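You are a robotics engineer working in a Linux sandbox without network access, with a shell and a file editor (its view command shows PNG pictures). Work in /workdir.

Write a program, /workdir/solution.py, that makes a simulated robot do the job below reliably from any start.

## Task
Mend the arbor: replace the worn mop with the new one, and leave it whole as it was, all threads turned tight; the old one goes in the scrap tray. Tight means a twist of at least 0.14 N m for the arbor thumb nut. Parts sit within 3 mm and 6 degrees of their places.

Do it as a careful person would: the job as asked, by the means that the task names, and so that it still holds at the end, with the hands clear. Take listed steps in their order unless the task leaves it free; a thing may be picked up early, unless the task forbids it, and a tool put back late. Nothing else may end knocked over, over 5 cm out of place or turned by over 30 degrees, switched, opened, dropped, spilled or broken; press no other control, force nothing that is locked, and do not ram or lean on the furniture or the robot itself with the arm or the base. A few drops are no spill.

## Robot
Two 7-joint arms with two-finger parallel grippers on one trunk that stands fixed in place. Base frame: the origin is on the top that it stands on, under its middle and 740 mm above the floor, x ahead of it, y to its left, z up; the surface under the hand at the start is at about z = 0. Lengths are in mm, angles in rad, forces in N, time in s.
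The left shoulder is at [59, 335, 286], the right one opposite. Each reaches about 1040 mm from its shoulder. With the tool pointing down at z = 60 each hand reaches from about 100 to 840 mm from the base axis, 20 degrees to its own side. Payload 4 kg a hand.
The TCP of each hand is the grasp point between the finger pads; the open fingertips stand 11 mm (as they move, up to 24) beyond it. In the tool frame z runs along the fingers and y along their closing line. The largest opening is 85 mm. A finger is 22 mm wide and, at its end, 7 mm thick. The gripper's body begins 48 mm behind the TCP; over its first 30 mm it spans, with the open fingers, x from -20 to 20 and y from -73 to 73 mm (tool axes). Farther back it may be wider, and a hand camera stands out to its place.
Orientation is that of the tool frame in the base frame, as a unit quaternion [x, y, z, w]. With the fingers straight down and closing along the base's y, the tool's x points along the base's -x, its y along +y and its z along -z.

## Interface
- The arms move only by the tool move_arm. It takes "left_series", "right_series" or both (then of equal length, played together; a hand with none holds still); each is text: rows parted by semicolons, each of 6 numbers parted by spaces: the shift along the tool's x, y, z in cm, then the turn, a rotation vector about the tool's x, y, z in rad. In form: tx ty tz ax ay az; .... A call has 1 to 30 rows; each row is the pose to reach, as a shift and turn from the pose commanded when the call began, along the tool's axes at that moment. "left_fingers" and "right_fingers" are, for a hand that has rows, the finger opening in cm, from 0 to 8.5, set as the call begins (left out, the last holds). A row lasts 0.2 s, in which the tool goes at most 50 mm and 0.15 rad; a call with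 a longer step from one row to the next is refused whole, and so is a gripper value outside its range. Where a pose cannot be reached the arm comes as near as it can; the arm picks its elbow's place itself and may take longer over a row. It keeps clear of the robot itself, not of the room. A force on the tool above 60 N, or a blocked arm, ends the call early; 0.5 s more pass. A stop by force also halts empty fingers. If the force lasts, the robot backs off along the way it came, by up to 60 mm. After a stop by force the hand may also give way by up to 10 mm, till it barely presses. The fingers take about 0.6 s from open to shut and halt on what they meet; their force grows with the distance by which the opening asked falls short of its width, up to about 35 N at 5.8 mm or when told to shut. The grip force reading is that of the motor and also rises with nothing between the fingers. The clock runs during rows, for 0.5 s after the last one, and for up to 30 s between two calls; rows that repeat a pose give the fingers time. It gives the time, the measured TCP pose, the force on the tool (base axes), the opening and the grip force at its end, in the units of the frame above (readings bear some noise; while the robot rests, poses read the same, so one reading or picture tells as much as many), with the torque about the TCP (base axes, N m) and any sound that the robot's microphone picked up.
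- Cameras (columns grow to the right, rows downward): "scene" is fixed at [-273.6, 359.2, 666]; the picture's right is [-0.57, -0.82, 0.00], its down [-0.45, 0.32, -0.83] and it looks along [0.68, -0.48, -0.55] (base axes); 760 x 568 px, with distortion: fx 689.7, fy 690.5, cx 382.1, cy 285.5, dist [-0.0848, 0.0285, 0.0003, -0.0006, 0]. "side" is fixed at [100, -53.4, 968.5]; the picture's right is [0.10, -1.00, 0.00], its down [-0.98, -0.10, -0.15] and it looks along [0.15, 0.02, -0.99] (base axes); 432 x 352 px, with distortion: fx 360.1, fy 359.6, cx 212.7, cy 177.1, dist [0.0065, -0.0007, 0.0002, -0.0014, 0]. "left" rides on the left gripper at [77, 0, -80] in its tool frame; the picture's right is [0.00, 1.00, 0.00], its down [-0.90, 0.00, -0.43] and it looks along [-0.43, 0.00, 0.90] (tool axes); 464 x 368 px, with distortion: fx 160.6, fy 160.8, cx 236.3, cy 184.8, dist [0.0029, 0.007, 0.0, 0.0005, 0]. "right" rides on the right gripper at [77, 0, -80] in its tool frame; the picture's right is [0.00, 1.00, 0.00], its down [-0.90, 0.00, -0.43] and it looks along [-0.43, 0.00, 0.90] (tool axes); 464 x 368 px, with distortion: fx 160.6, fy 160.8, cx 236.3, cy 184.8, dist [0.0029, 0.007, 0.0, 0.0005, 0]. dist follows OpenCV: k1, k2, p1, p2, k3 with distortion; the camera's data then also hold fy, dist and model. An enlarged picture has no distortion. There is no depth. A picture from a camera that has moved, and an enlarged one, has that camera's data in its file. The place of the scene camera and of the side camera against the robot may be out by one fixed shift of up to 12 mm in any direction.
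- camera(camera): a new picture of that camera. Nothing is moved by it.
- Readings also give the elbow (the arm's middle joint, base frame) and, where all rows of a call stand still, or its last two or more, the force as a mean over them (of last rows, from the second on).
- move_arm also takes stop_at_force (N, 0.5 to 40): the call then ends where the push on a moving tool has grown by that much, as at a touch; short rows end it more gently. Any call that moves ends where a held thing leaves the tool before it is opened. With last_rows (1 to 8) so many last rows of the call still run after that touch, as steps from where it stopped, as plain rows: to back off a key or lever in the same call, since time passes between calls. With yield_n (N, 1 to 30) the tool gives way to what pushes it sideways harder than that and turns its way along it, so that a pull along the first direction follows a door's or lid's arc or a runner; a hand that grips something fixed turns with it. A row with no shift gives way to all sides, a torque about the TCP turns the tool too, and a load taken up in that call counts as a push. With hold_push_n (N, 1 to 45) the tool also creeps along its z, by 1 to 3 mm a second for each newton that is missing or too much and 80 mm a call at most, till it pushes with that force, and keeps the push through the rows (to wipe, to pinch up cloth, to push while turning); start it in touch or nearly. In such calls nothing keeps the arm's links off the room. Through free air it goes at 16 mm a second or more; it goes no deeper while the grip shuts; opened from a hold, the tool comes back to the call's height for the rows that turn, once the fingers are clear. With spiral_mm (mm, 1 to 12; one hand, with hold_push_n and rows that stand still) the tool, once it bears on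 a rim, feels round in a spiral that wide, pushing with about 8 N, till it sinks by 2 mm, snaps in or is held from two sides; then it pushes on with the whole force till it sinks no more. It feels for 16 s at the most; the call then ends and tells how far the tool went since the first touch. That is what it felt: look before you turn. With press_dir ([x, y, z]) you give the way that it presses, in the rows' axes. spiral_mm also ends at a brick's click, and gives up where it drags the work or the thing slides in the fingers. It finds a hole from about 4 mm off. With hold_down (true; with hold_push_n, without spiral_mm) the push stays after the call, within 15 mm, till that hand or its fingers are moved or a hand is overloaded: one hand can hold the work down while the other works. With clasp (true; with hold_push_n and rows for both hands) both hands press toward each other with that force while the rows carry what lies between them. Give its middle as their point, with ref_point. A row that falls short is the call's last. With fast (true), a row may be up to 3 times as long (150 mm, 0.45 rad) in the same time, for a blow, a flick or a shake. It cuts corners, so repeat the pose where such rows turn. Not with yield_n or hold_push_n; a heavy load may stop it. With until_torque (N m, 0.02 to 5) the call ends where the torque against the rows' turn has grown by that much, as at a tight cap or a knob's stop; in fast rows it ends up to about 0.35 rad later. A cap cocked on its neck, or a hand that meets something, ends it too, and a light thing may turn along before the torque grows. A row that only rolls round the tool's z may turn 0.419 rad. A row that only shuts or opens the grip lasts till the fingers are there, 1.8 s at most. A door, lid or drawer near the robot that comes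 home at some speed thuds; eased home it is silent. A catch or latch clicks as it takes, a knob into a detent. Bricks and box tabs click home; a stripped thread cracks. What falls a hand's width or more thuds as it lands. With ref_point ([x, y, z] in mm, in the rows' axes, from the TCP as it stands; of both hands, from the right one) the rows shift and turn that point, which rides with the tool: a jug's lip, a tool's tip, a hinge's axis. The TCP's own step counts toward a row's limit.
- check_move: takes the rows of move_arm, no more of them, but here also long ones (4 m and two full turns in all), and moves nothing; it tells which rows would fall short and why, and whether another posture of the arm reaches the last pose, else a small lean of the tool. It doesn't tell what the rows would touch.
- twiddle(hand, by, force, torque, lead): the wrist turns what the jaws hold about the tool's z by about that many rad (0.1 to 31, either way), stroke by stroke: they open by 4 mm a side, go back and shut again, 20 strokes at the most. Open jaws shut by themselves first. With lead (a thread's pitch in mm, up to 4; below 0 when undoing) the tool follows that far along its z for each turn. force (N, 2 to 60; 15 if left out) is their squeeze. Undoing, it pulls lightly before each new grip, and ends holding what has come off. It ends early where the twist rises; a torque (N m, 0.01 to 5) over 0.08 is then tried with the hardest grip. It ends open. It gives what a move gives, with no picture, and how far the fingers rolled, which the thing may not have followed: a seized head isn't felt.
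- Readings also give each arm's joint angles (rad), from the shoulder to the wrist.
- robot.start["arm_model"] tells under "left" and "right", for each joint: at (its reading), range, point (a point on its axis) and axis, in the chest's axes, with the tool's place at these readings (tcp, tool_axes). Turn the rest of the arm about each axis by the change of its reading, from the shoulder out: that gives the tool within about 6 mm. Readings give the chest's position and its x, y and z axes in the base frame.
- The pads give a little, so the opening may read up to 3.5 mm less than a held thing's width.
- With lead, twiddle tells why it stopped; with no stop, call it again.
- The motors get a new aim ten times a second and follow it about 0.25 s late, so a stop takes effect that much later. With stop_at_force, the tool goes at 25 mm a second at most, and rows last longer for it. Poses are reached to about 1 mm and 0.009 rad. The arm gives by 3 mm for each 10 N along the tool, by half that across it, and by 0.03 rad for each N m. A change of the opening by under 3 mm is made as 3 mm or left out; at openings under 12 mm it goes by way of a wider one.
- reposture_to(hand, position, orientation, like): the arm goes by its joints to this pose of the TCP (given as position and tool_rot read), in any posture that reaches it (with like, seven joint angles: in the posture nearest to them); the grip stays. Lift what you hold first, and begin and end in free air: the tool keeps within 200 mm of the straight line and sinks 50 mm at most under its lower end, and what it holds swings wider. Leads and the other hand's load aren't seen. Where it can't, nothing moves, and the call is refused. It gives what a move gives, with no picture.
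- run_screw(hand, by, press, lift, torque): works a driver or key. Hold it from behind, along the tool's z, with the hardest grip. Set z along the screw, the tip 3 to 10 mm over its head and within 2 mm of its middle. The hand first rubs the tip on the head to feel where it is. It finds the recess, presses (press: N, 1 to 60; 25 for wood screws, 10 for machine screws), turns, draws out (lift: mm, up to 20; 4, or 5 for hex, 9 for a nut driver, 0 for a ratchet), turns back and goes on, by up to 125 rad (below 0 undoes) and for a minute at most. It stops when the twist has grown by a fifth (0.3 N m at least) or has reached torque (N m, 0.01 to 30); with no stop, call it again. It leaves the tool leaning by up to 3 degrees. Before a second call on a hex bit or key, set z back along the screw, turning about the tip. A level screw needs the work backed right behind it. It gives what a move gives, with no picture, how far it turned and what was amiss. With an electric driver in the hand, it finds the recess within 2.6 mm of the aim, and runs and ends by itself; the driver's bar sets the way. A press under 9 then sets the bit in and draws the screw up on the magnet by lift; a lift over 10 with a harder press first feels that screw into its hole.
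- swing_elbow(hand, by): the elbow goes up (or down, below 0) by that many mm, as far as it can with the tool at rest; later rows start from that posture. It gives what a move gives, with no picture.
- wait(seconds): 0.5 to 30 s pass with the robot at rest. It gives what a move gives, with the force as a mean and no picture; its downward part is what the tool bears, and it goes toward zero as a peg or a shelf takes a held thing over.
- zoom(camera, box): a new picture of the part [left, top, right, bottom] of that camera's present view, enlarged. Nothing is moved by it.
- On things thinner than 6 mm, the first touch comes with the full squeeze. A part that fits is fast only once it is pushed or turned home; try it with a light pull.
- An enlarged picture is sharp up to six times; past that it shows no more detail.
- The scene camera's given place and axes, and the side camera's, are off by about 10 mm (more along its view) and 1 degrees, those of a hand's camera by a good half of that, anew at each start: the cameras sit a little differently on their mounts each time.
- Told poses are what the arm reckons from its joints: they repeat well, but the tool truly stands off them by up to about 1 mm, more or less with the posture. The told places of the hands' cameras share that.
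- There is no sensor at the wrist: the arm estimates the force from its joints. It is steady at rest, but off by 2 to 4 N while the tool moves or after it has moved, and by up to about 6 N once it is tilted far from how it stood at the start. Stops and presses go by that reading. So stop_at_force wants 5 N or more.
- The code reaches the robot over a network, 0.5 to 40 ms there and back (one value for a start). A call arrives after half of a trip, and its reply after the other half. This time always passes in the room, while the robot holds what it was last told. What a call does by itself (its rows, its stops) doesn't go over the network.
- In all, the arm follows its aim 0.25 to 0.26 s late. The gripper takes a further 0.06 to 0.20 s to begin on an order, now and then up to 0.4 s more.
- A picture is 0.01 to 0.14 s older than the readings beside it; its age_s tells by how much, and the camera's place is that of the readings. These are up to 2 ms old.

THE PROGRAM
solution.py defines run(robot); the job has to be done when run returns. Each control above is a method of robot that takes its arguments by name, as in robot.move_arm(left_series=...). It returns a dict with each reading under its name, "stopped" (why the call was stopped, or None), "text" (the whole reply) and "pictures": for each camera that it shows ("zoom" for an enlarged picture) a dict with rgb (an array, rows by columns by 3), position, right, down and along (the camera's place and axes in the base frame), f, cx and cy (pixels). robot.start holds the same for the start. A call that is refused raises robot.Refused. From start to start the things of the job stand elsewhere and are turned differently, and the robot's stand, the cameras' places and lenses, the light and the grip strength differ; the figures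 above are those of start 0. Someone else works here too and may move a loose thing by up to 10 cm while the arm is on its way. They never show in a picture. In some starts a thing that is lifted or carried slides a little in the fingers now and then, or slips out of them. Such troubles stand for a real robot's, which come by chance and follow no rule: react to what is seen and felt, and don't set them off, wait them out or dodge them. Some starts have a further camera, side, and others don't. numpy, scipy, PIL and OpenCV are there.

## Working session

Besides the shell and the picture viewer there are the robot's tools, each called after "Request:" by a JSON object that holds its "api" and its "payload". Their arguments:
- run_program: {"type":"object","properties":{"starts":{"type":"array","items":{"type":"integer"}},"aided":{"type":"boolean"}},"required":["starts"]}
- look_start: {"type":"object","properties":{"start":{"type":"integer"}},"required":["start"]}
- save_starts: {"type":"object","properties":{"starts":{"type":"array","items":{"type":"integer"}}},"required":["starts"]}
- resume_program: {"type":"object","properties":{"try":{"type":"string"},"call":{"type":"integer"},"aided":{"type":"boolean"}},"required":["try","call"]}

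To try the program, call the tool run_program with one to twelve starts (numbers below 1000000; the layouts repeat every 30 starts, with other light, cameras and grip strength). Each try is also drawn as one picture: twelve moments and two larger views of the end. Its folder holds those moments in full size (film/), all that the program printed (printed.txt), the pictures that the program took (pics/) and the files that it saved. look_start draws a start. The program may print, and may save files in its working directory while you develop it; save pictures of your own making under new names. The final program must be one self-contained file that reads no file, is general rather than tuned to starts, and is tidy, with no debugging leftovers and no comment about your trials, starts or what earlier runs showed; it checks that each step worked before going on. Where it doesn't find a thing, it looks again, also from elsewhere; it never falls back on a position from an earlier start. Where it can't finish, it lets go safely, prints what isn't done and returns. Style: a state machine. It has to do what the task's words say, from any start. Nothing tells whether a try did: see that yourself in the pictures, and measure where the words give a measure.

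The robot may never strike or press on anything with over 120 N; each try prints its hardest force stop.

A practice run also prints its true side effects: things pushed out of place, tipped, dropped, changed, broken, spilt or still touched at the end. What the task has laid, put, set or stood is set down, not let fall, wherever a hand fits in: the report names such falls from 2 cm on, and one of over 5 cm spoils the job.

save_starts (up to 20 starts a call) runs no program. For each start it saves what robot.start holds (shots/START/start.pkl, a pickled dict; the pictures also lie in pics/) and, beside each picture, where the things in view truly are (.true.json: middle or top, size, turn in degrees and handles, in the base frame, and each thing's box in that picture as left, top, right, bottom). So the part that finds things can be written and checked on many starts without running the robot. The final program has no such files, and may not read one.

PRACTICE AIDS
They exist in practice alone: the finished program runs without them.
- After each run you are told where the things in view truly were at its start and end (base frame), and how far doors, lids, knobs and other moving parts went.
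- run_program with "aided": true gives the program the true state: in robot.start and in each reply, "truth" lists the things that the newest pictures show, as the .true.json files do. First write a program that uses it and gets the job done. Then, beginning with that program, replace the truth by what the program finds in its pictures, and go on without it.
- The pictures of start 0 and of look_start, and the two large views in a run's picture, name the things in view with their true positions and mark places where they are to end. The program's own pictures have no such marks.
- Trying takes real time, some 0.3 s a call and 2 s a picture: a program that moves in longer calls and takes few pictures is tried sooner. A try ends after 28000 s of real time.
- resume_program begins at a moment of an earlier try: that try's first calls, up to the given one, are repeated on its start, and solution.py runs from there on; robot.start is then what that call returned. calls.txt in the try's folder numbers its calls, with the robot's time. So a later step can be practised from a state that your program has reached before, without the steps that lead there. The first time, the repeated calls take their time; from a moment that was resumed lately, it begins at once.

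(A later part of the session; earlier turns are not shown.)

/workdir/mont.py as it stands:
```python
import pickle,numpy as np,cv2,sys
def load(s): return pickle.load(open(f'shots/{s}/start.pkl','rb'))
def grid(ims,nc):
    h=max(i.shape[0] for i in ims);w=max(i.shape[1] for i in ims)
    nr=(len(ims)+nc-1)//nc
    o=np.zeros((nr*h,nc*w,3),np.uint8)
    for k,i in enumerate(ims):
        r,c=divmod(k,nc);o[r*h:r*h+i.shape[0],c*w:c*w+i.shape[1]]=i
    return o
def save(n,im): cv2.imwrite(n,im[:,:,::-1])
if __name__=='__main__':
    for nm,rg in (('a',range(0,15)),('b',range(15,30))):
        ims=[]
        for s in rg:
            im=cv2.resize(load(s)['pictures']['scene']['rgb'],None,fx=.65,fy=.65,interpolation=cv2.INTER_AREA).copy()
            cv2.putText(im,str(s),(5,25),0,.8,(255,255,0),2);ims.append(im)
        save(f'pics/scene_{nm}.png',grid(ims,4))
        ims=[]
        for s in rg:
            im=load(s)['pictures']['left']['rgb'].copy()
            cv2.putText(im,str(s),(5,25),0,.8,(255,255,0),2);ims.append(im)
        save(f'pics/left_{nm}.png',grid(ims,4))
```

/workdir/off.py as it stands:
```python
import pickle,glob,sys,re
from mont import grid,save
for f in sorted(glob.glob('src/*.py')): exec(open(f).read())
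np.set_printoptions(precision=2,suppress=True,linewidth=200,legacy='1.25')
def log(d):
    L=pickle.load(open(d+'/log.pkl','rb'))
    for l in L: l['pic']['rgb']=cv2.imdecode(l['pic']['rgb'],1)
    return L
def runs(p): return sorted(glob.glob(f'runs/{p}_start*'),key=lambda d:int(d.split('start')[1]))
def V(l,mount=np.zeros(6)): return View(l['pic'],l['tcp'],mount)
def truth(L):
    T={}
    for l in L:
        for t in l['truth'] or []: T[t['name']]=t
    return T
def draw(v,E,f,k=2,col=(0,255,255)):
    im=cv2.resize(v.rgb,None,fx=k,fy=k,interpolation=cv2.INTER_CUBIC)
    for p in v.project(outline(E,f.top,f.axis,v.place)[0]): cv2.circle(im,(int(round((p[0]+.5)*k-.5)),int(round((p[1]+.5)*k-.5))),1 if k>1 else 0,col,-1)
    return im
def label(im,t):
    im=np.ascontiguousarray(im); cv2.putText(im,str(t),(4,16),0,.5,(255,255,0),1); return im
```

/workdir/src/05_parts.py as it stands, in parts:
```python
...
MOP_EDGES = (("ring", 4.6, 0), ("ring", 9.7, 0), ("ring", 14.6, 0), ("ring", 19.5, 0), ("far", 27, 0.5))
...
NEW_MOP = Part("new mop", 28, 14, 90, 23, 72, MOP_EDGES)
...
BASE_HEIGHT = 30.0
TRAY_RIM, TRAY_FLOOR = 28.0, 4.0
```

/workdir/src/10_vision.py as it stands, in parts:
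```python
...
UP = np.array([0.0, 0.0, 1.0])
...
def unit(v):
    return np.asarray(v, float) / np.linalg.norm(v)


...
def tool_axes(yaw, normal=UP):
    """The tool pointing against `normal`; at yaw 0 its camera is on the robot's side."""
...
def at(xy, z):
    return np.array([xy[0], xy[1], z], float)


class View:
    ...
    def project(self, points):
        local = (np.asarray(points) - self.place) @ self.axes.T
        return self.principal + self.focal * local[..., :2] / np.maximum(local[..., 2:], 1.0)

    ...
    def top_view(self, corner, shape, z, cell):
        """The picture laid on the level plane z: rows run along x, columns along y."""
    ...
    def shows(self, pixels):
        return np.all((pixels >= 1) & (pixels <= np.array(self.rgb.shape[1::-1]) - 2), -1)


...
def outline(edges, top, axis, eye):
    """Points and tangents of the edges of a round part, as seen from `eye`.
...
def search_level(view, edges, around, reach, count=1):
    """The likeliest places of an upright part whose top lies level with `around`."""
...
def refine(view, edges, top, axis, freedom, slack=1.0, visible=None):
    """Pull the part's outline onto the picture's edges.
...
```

View /workdir/pics/a.png

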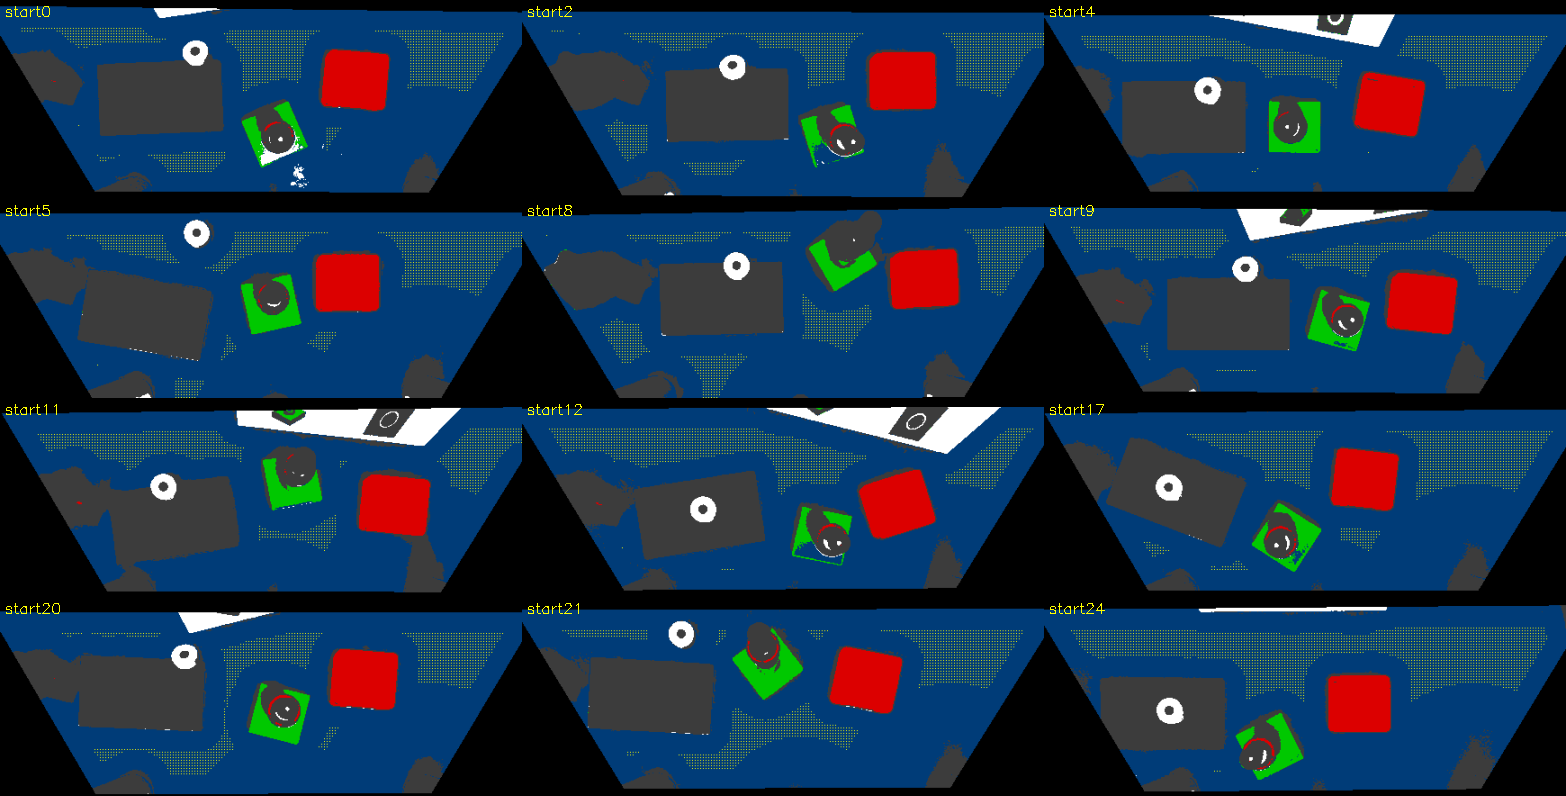

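```bash
cd /workdir; cat > src/30_survey.py <<'E'


# ---------------------------------------------------------------- the table from above

class TableMap:
    """The table in cells, sorted by colour. Rows run along x, columns along y."""

    CORNER, SHAPE, CELL, LEVEL = np.array([60.0, -540.0]), (290, 580), 2.0, 10.0
    TILES = ([0, 0, 260, 210], [204, 0, 464, 210])  # of the hand camera, clear of the fingers

    def __init__(self, views):
        self.eye = views[0].place
        self.seen = np.zeros(self.SHAPE, bool)
        tone = np.zeros(self.SHAPE + (3,))
        for view in views:
            top, seen = view.top_view(self.CORNER, self.SHAPE, self.LEVEL, self.CELL)
            top, overlap = np.log(top + 3), seen & self.seen
            if overlap.any():
                top += np.median((tone - top)[overlap], 0)
            tone[seen & ~self.seen] = top[seen & ~self.seen]
            self.seen |= seen
        red, green, blue = np.moveaxis(tone, -1, 0)
        colour = np.stack([red - green, blue - green, green], -1)
        self.colour = colour - np.median(colour[self.seen], 0)
        redder, bluer, lighter = np.moveaxis(self.colour, -1, 0)
        greener = np.exp(lighter) * (1 - np.exp(blue - green))      # glare leaves this as it is
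        greener -= np.median(greener[self.seen])

        self.green = self.seen & (red < green - 0.04) & (greener > 0.17)
        self.red = self.seen & (red > green + 0.55) & (red > blue + 0.55) & (np.abs(blue - green) < 1.1)
        self.white = self.seen & (np.abs(red - green - 0.03) < 0.11) & (red < blue + 0.33) & (lighter > 0.25)
        self.bare = (self.seen & ~self.green
                     & (np.abs(redder) < 0.16) & (np.abs(bluer) < 0.17) & (np.abs(lighter) < 0.65))

    def point(self, cell, z):
        """The place at height z that shows in a cell."""
        ray = at(self.CORNER + np.asarray(cell) * self.CELL, self.LEVEL) - self.eye
        return self.eye + ray * (z - self.eye[2]) / ray[2]

    def share(self, mask, outer, inner=0.0):
        """How much of a disc or ring about each cell lies in the mask."""
        reach = int(outer / self.CELL)
        radius = np.hypot(*np.mgrid[-reach:reach + 1, -reach:reach + 1]) * self.CELL
        disc = ((radius <= outer) & (radius >= inner)).astype(np.float32)
        return cv2.filter2D(mask.astype(np.float32), -1, disc / disc.sum())

    def peaks(self, score, least, z, apart, count=3):
        found = []
        while len(found) < count and score.max() > least:
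            cell = np.unravel_index(score.argmax(), score.shape)
            found.append(self.point(cell, z))
            cv2.circle(score, (int(cell[1]), int(cell[0])), int(apart / self.CELL), 0.0, -1)
        return found

    def arbors(self):
        """Green plates with something standing in the middle, the likeliest first."""
        score = (self.share(self.green, 62, 30) + 0.3 * self.share(~self.green & ~self.bare, 25)
                 - self.share(self.green, 100, 75) - self.share(self.white, 100, 75))
        return self.peaks(score, 0.45, BASE_HEIGHT, 90)

    def white_mops(self):
        score = self.share(self.white, 25, 13) - self.share(self.white, 44, 36) - self.share(self.white, 6)
        return self.peaks(score, 0.4, 20.0, 50)

    def tray(self):
        """The middle of the red tray, if all of it shows."""
        solid = (self.share(self.red, 6) > 0.5).astype(np.uint8)
        count, labels, stats, _ = cv2.connectedComponentsWithStats(solid)
        if count < 2:
            return None
        cells = np.argwhere(labels == 1 + stats[1:, cv2.CC_STAT_AREA].argmax())
        middle, size, _ = cv2.minAreaRect(cells.astype(np.float32))
        return self.point(middle, 0.75 * TRAY_RIM) if min(size) * self.CELL > 110 else None

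    def free_spots(self):
        """Places on the bare table, each with its distance from anything else."""
        bare = cv2.medianBlur(self.bare.astype(np.uint8), 3)
        room = cv2.distanceTransform(bare, cv2.DIST_L2, 5)[::3, ::3] * self.CELL
        cells = np.argwhere(room > 25)
        return self.CORNER + cells * 3 * self.CELL, room[tuple(cells.T)]
E
cat > t7.py <<'E'
from off import *
MOUNT=pickle.load(open('mounts.pkl','rb'))
ims=[]
for d in runs('012'):
    L=log(d); T=truth(L); m=TableMap([V(l,MOUNT[d]) for l in L[:2]])
    im=np.zeros(m.SHAPE+(3,),np.uint8); im[m.seen]=60; im[m.bare]=(0,60,120); im[m.green]=(0,200,0); im[m.red]=(220,0,0); im[m.white]=255
    A=np.array(T['polishing arbor']['centre'][:2])
    sc=(m.share(m.green, 62, 30) + 0.3 * m.share(~m.green & ~m.bare, 25)- m.share(m.green, 100, 75) - m.share(m.white, 100, 75)).max()
    print(d[9:],round(sc,2),[(b[:2]-A) for b in m.arbors()],m.tray()[:2]-T['scrap tray']['centre'][:2],[p[:2]-T['new mop']['centre'][:2] for p in m.white_mops()])
    ims.append(label(cv2.resize(im[220::-1,::-1],None,fx=.7,fy=.7,interpolation=cv2.INTER_AREA),d[9:]))
save('pics/a.png',grid(ims,3))
E
python t7.py
```

```text
start0 1.04 [array([ 0.28, -0.52])] [1.39 2.11] [array([-0.29, -1.03])]
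start2 0.93 [array([-1.45, -3.45])] [ 2.16 -0.43] [array([ 1.54, -0.28])]
start4 1.04 [array([0.05, 1.09])] [1.22 1.83] [array([-2.16,  0.71])]
start5 1.06 [array([ 3.04, -0.19])] [2.07 3.31] [array([-4.53, -2.91])]
start8 0.86 [array([ 4.33, -1.03])] [3.45 1.44] [array([-0.54,  1.14])]
start9 1.02 [array([ 3.72, -4.18])] [ 4.2  -1.29] [array([ 2.78, -2.77])]Traceback (most recent call last):
  File "/workdir/t7.py", line 9, in <module>
    print(d[9:],round(sc,2),[(b[:2]-A) for b in m.arbors()],m.tray()[:2]-T['scrap tray']['centre'][:2],[p[:2]-T['new mop']['centre'][:2] for p in m.white_mops()])
                                                            ~~~~~~~~^^^^
TypeError: 'NoneType' object is not subscriptable
```

View /workdir/pics/a.png

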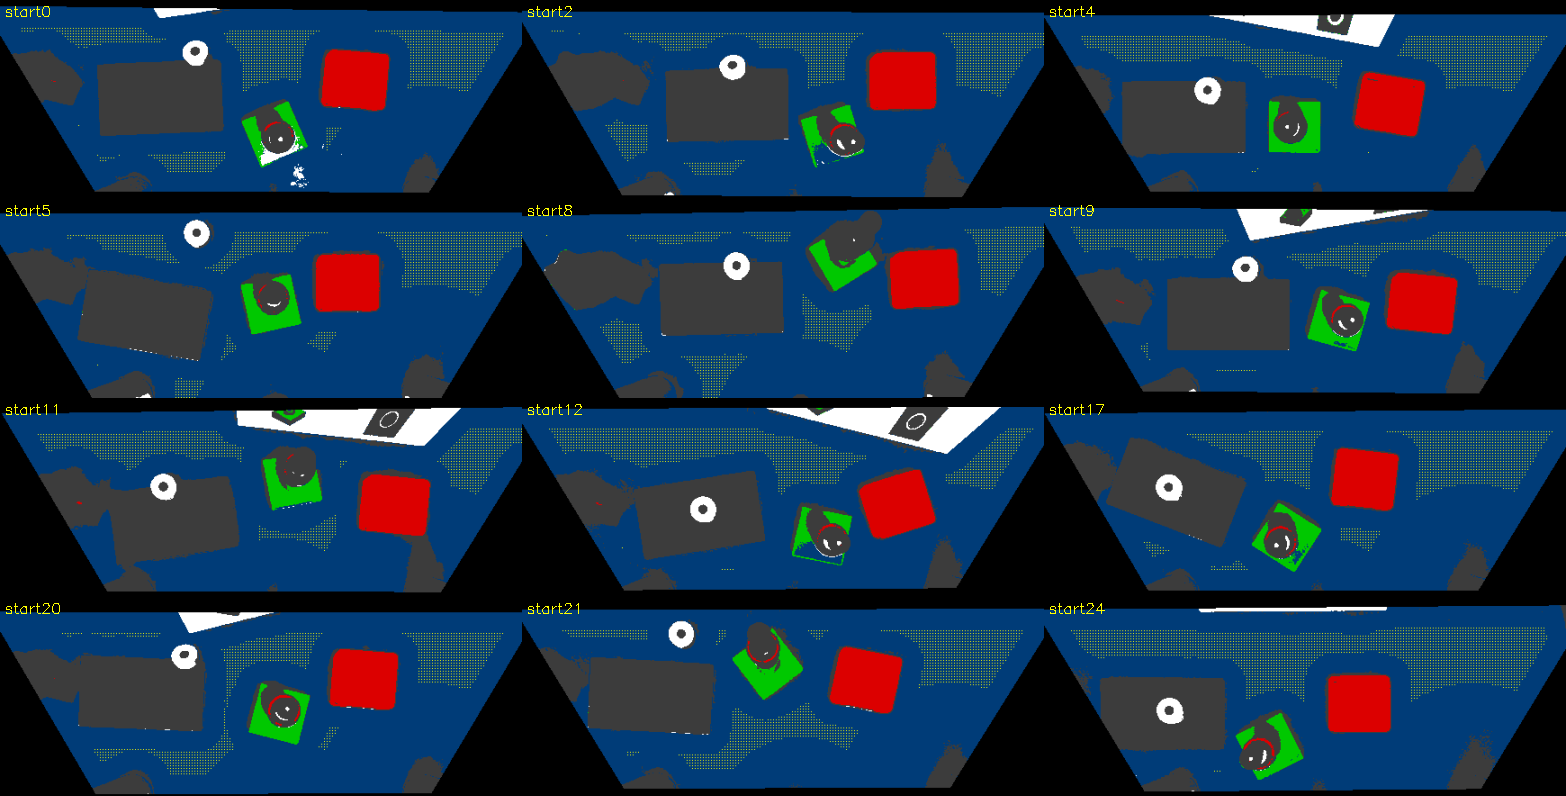

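```bash
cd /workdir; sed -i 's/ & (np.abs(blue - green) < 1.1)//' src/30_survey.py; python t7.py
```

```text
start0 1.04 [array([ 0.28, -0.52])] [1.28 0.77] [array([-0.29, -1.03])]
start2 0.93 [array([-1.45, -3.45])] [2.16 1.51] [array([ 1.54, -0.28])]
start4 1.04 [array([0.05, 1.09])] [ 0.8  -0.69] [array([-2.16,  0.71])]
start5 1.06 [array([ 3.04, -0.19])] [2.07 1.37] [array([-4.53, -2.91])]
start8 0.86 [array([ 4.33, -1.03])] [3.4  3.96] [array([-0.54,  1.14])]
start9 1.02 [array([ 3.72, -4.18])] [4.53 0.71] [array([ 2.78, -2.77])]
start11 0.91 [array([ 2.58, -3.75])] [ 0.31 -0.76] [array([-1.11, -0.28])]
start12 0.97 [array([-0.13, -4.44])] [-0.13  2.94] [array([-1.65,  1.9 ])]
start17 1.02 [array([0.14, 1.33])] [ 2.26 -0.8 ] [array([-0.97,  2.48])]
start20 1.04 [array([-0.99, -1.82])] [0.11 0.77] [array([ 0.97, -0.68])]
start21 0.91 [array([7.35, 0.79])] [ 1.3 -2.8] [array([-5.32, -5.38])]
start24 0.95 [array([-3.58,  3.89])] [-0.06 -2.68] [array([-1.51,  0.6 ])]
```

```bash
cd /workdir; cat > t8.py <<'E'
from off import *
MOUNT=pickle.load(open('mounts.pkl','rb'))
def zone(part,fit,yaw):
    axes=tool_axes(yaw,fit.axis)
    out=np.arange(part.radius+3,part.opening/2+9,1.0)
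    a,o=np.meshgrid(np.arange(-13,14.),np.r_[out,-out])
    return fit.top-0.5*part.height*fit.axis+a.reshape(-1,1)*axes[:,0]+o.reshape(-1,1)*axes[:,1]
ims=[]
for d in runs('012'):
    L=log(d); T=truth(L); N=np.array(T['new mop']['centre'])
    v=V(L[10],MOUNT[d]); c=search_level(v,MOP_EDGES,at(N,19),15)[0]
    f=max([refine(v,MOP_EDGES,c.top,ax,(8,8,10,.3),slack=1.2) for ax in [UP]+[unit([.25*math.cos(a),.25*math.sin(a),1]) for a in np.arange(4)*math.pi/2]],key=lambda f:f.score)
    ys=np.radians(np.arange(-90,91,15)); cl=[]
    for y in ys:
        px=v.project(zone(NEW_MOP,f,y)).astype(np.float32)
        cl.append(cv2.remap(np.abs(v.field),px[None],None,cv2.INTER_LINEAR).mean())
    cl=np.array(cl); print(d[9:].ljust(8),(cl*100).round().astype(int))
    best=ys[np.argmin(cl+0.01*np.abs(ys))]
    im=v.rgb.copy()
    for p in v.project(zone(NEW_MOP,f,best))[::3]: cv2.circle(im,(int(p[0]),int(p[1])),0,(0,0,255),-1)
    ims.append(label(im[30:330,70:400],d[9:]))
save('pics/a.png',grid(ims,4))
E
python t8.py
```

```text
start0   [27 23 22 28 32 29 18 26 28 32 29 30 27]
start2   [42 37 34 31 33 35 41 31 27 27 36 42 42]
start4   [13 11 14 21 27 28 18 20 18 15 15 14 13]
start5   [17 14 13 13 15 16 14 13 14 17 19 19 17]
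start8   [14 12 12 16 25 31 35 24 23 21 22 17 14]
start9   [21 19 22 32 31 22 14 20 27 31 26 23 21]
start11  [27 24 19 18 20 26 34 32 23 22 24 25 27]
start12  [27 26 27 26 24 23 23 22 22 22 25 26 27]
start17  [23 18 15 17 21 22 21 19 21 26 28 26 23]
start20  [34 27 26 28 29 26 29 26 25 28 38 39 34]
start21  [20 18 18 20 21 21 21 19 20 21 21 21 20]
start24  [31 31 35 35 33 31 31 31 29 30 31 31 31]
```

View /workdir/pics/a.png

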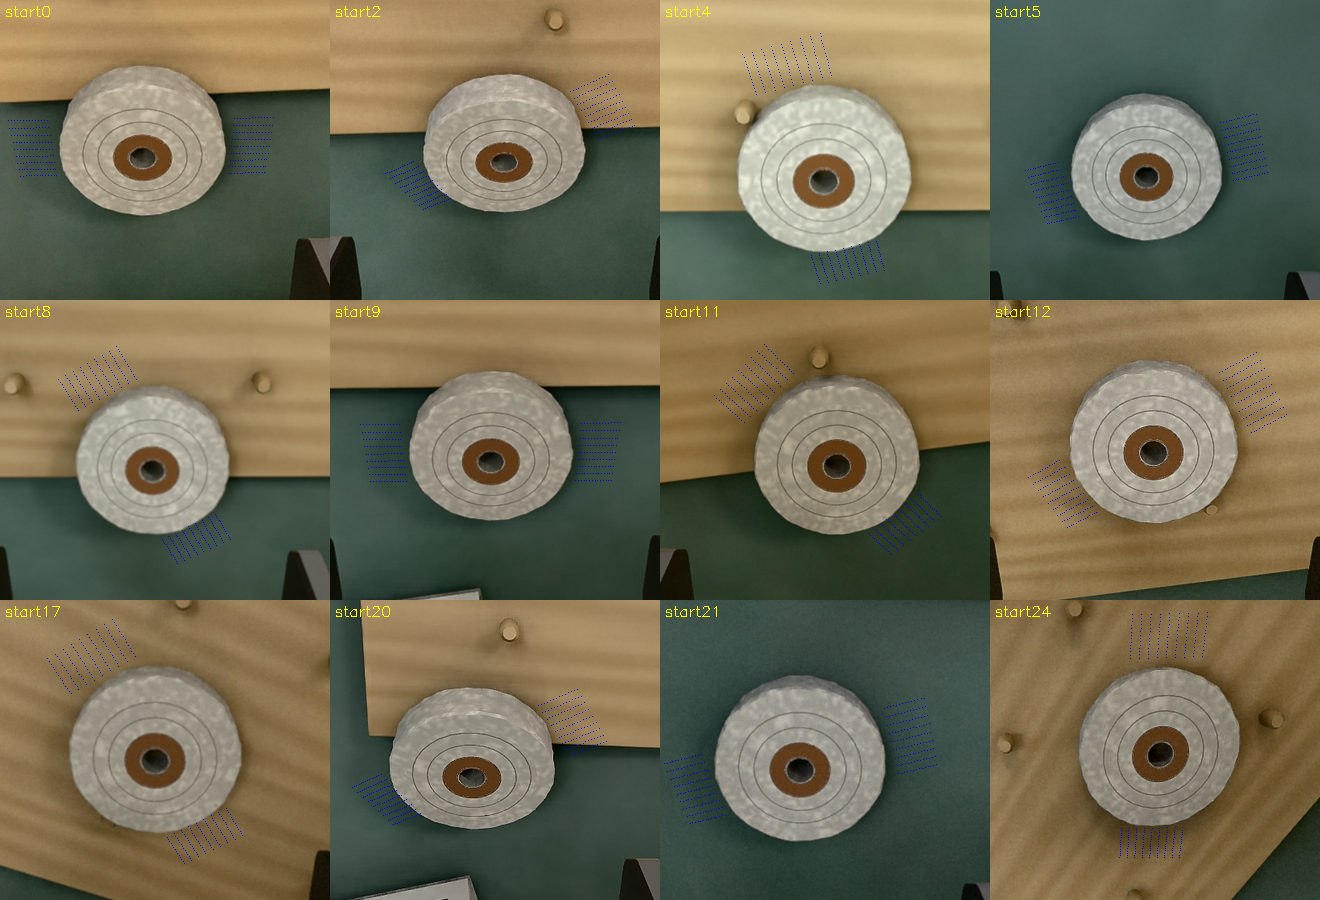

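```bash
cd /workdir; cat > t8.py <<'E'
from off import *
MOUNT=pickle.load(open('mounts.pkl','rb'))
ims=[]
PEG=(("ring",2.7,0),("sides",3,(1,7)))
for d in runs('012'):
  L=log(d); T=truth(L); N=np.array(T['new mop']['centre'])
  if d[14:] in('5','21','9','0'): continue
  for k in (10,11):
    v=V(L[k],MOUNT[d]); c=search_level(v,PEG,at(N,19),55,12)
    c=[f for f in c if np.hypot(*(f.top-N)[:2])>28][:4]
    im=v.rgb.copy()
    for f in c:
        g=refine(v,PEG,f.top,UP,(2,2,0,0))
        p=v.project(g.top).astype(int)
        for q in v.project(outline(PEG,g.top,UP,v.place)[0]): cv2.circle(im,(int(q[0]+.5),int(q[1]+.5)),0,(0,0,255),-1)
        cv2.putText(im,'%d/%d'%(f.score*100,g.score*100),(p[0]+8,p[1]),0,.45,(0,255,255),1)
    ims.append(label(im,d[9:]))
save('pics/a.png',grid(ims,4))
E
python t8.py
```

```text
(no output)
```

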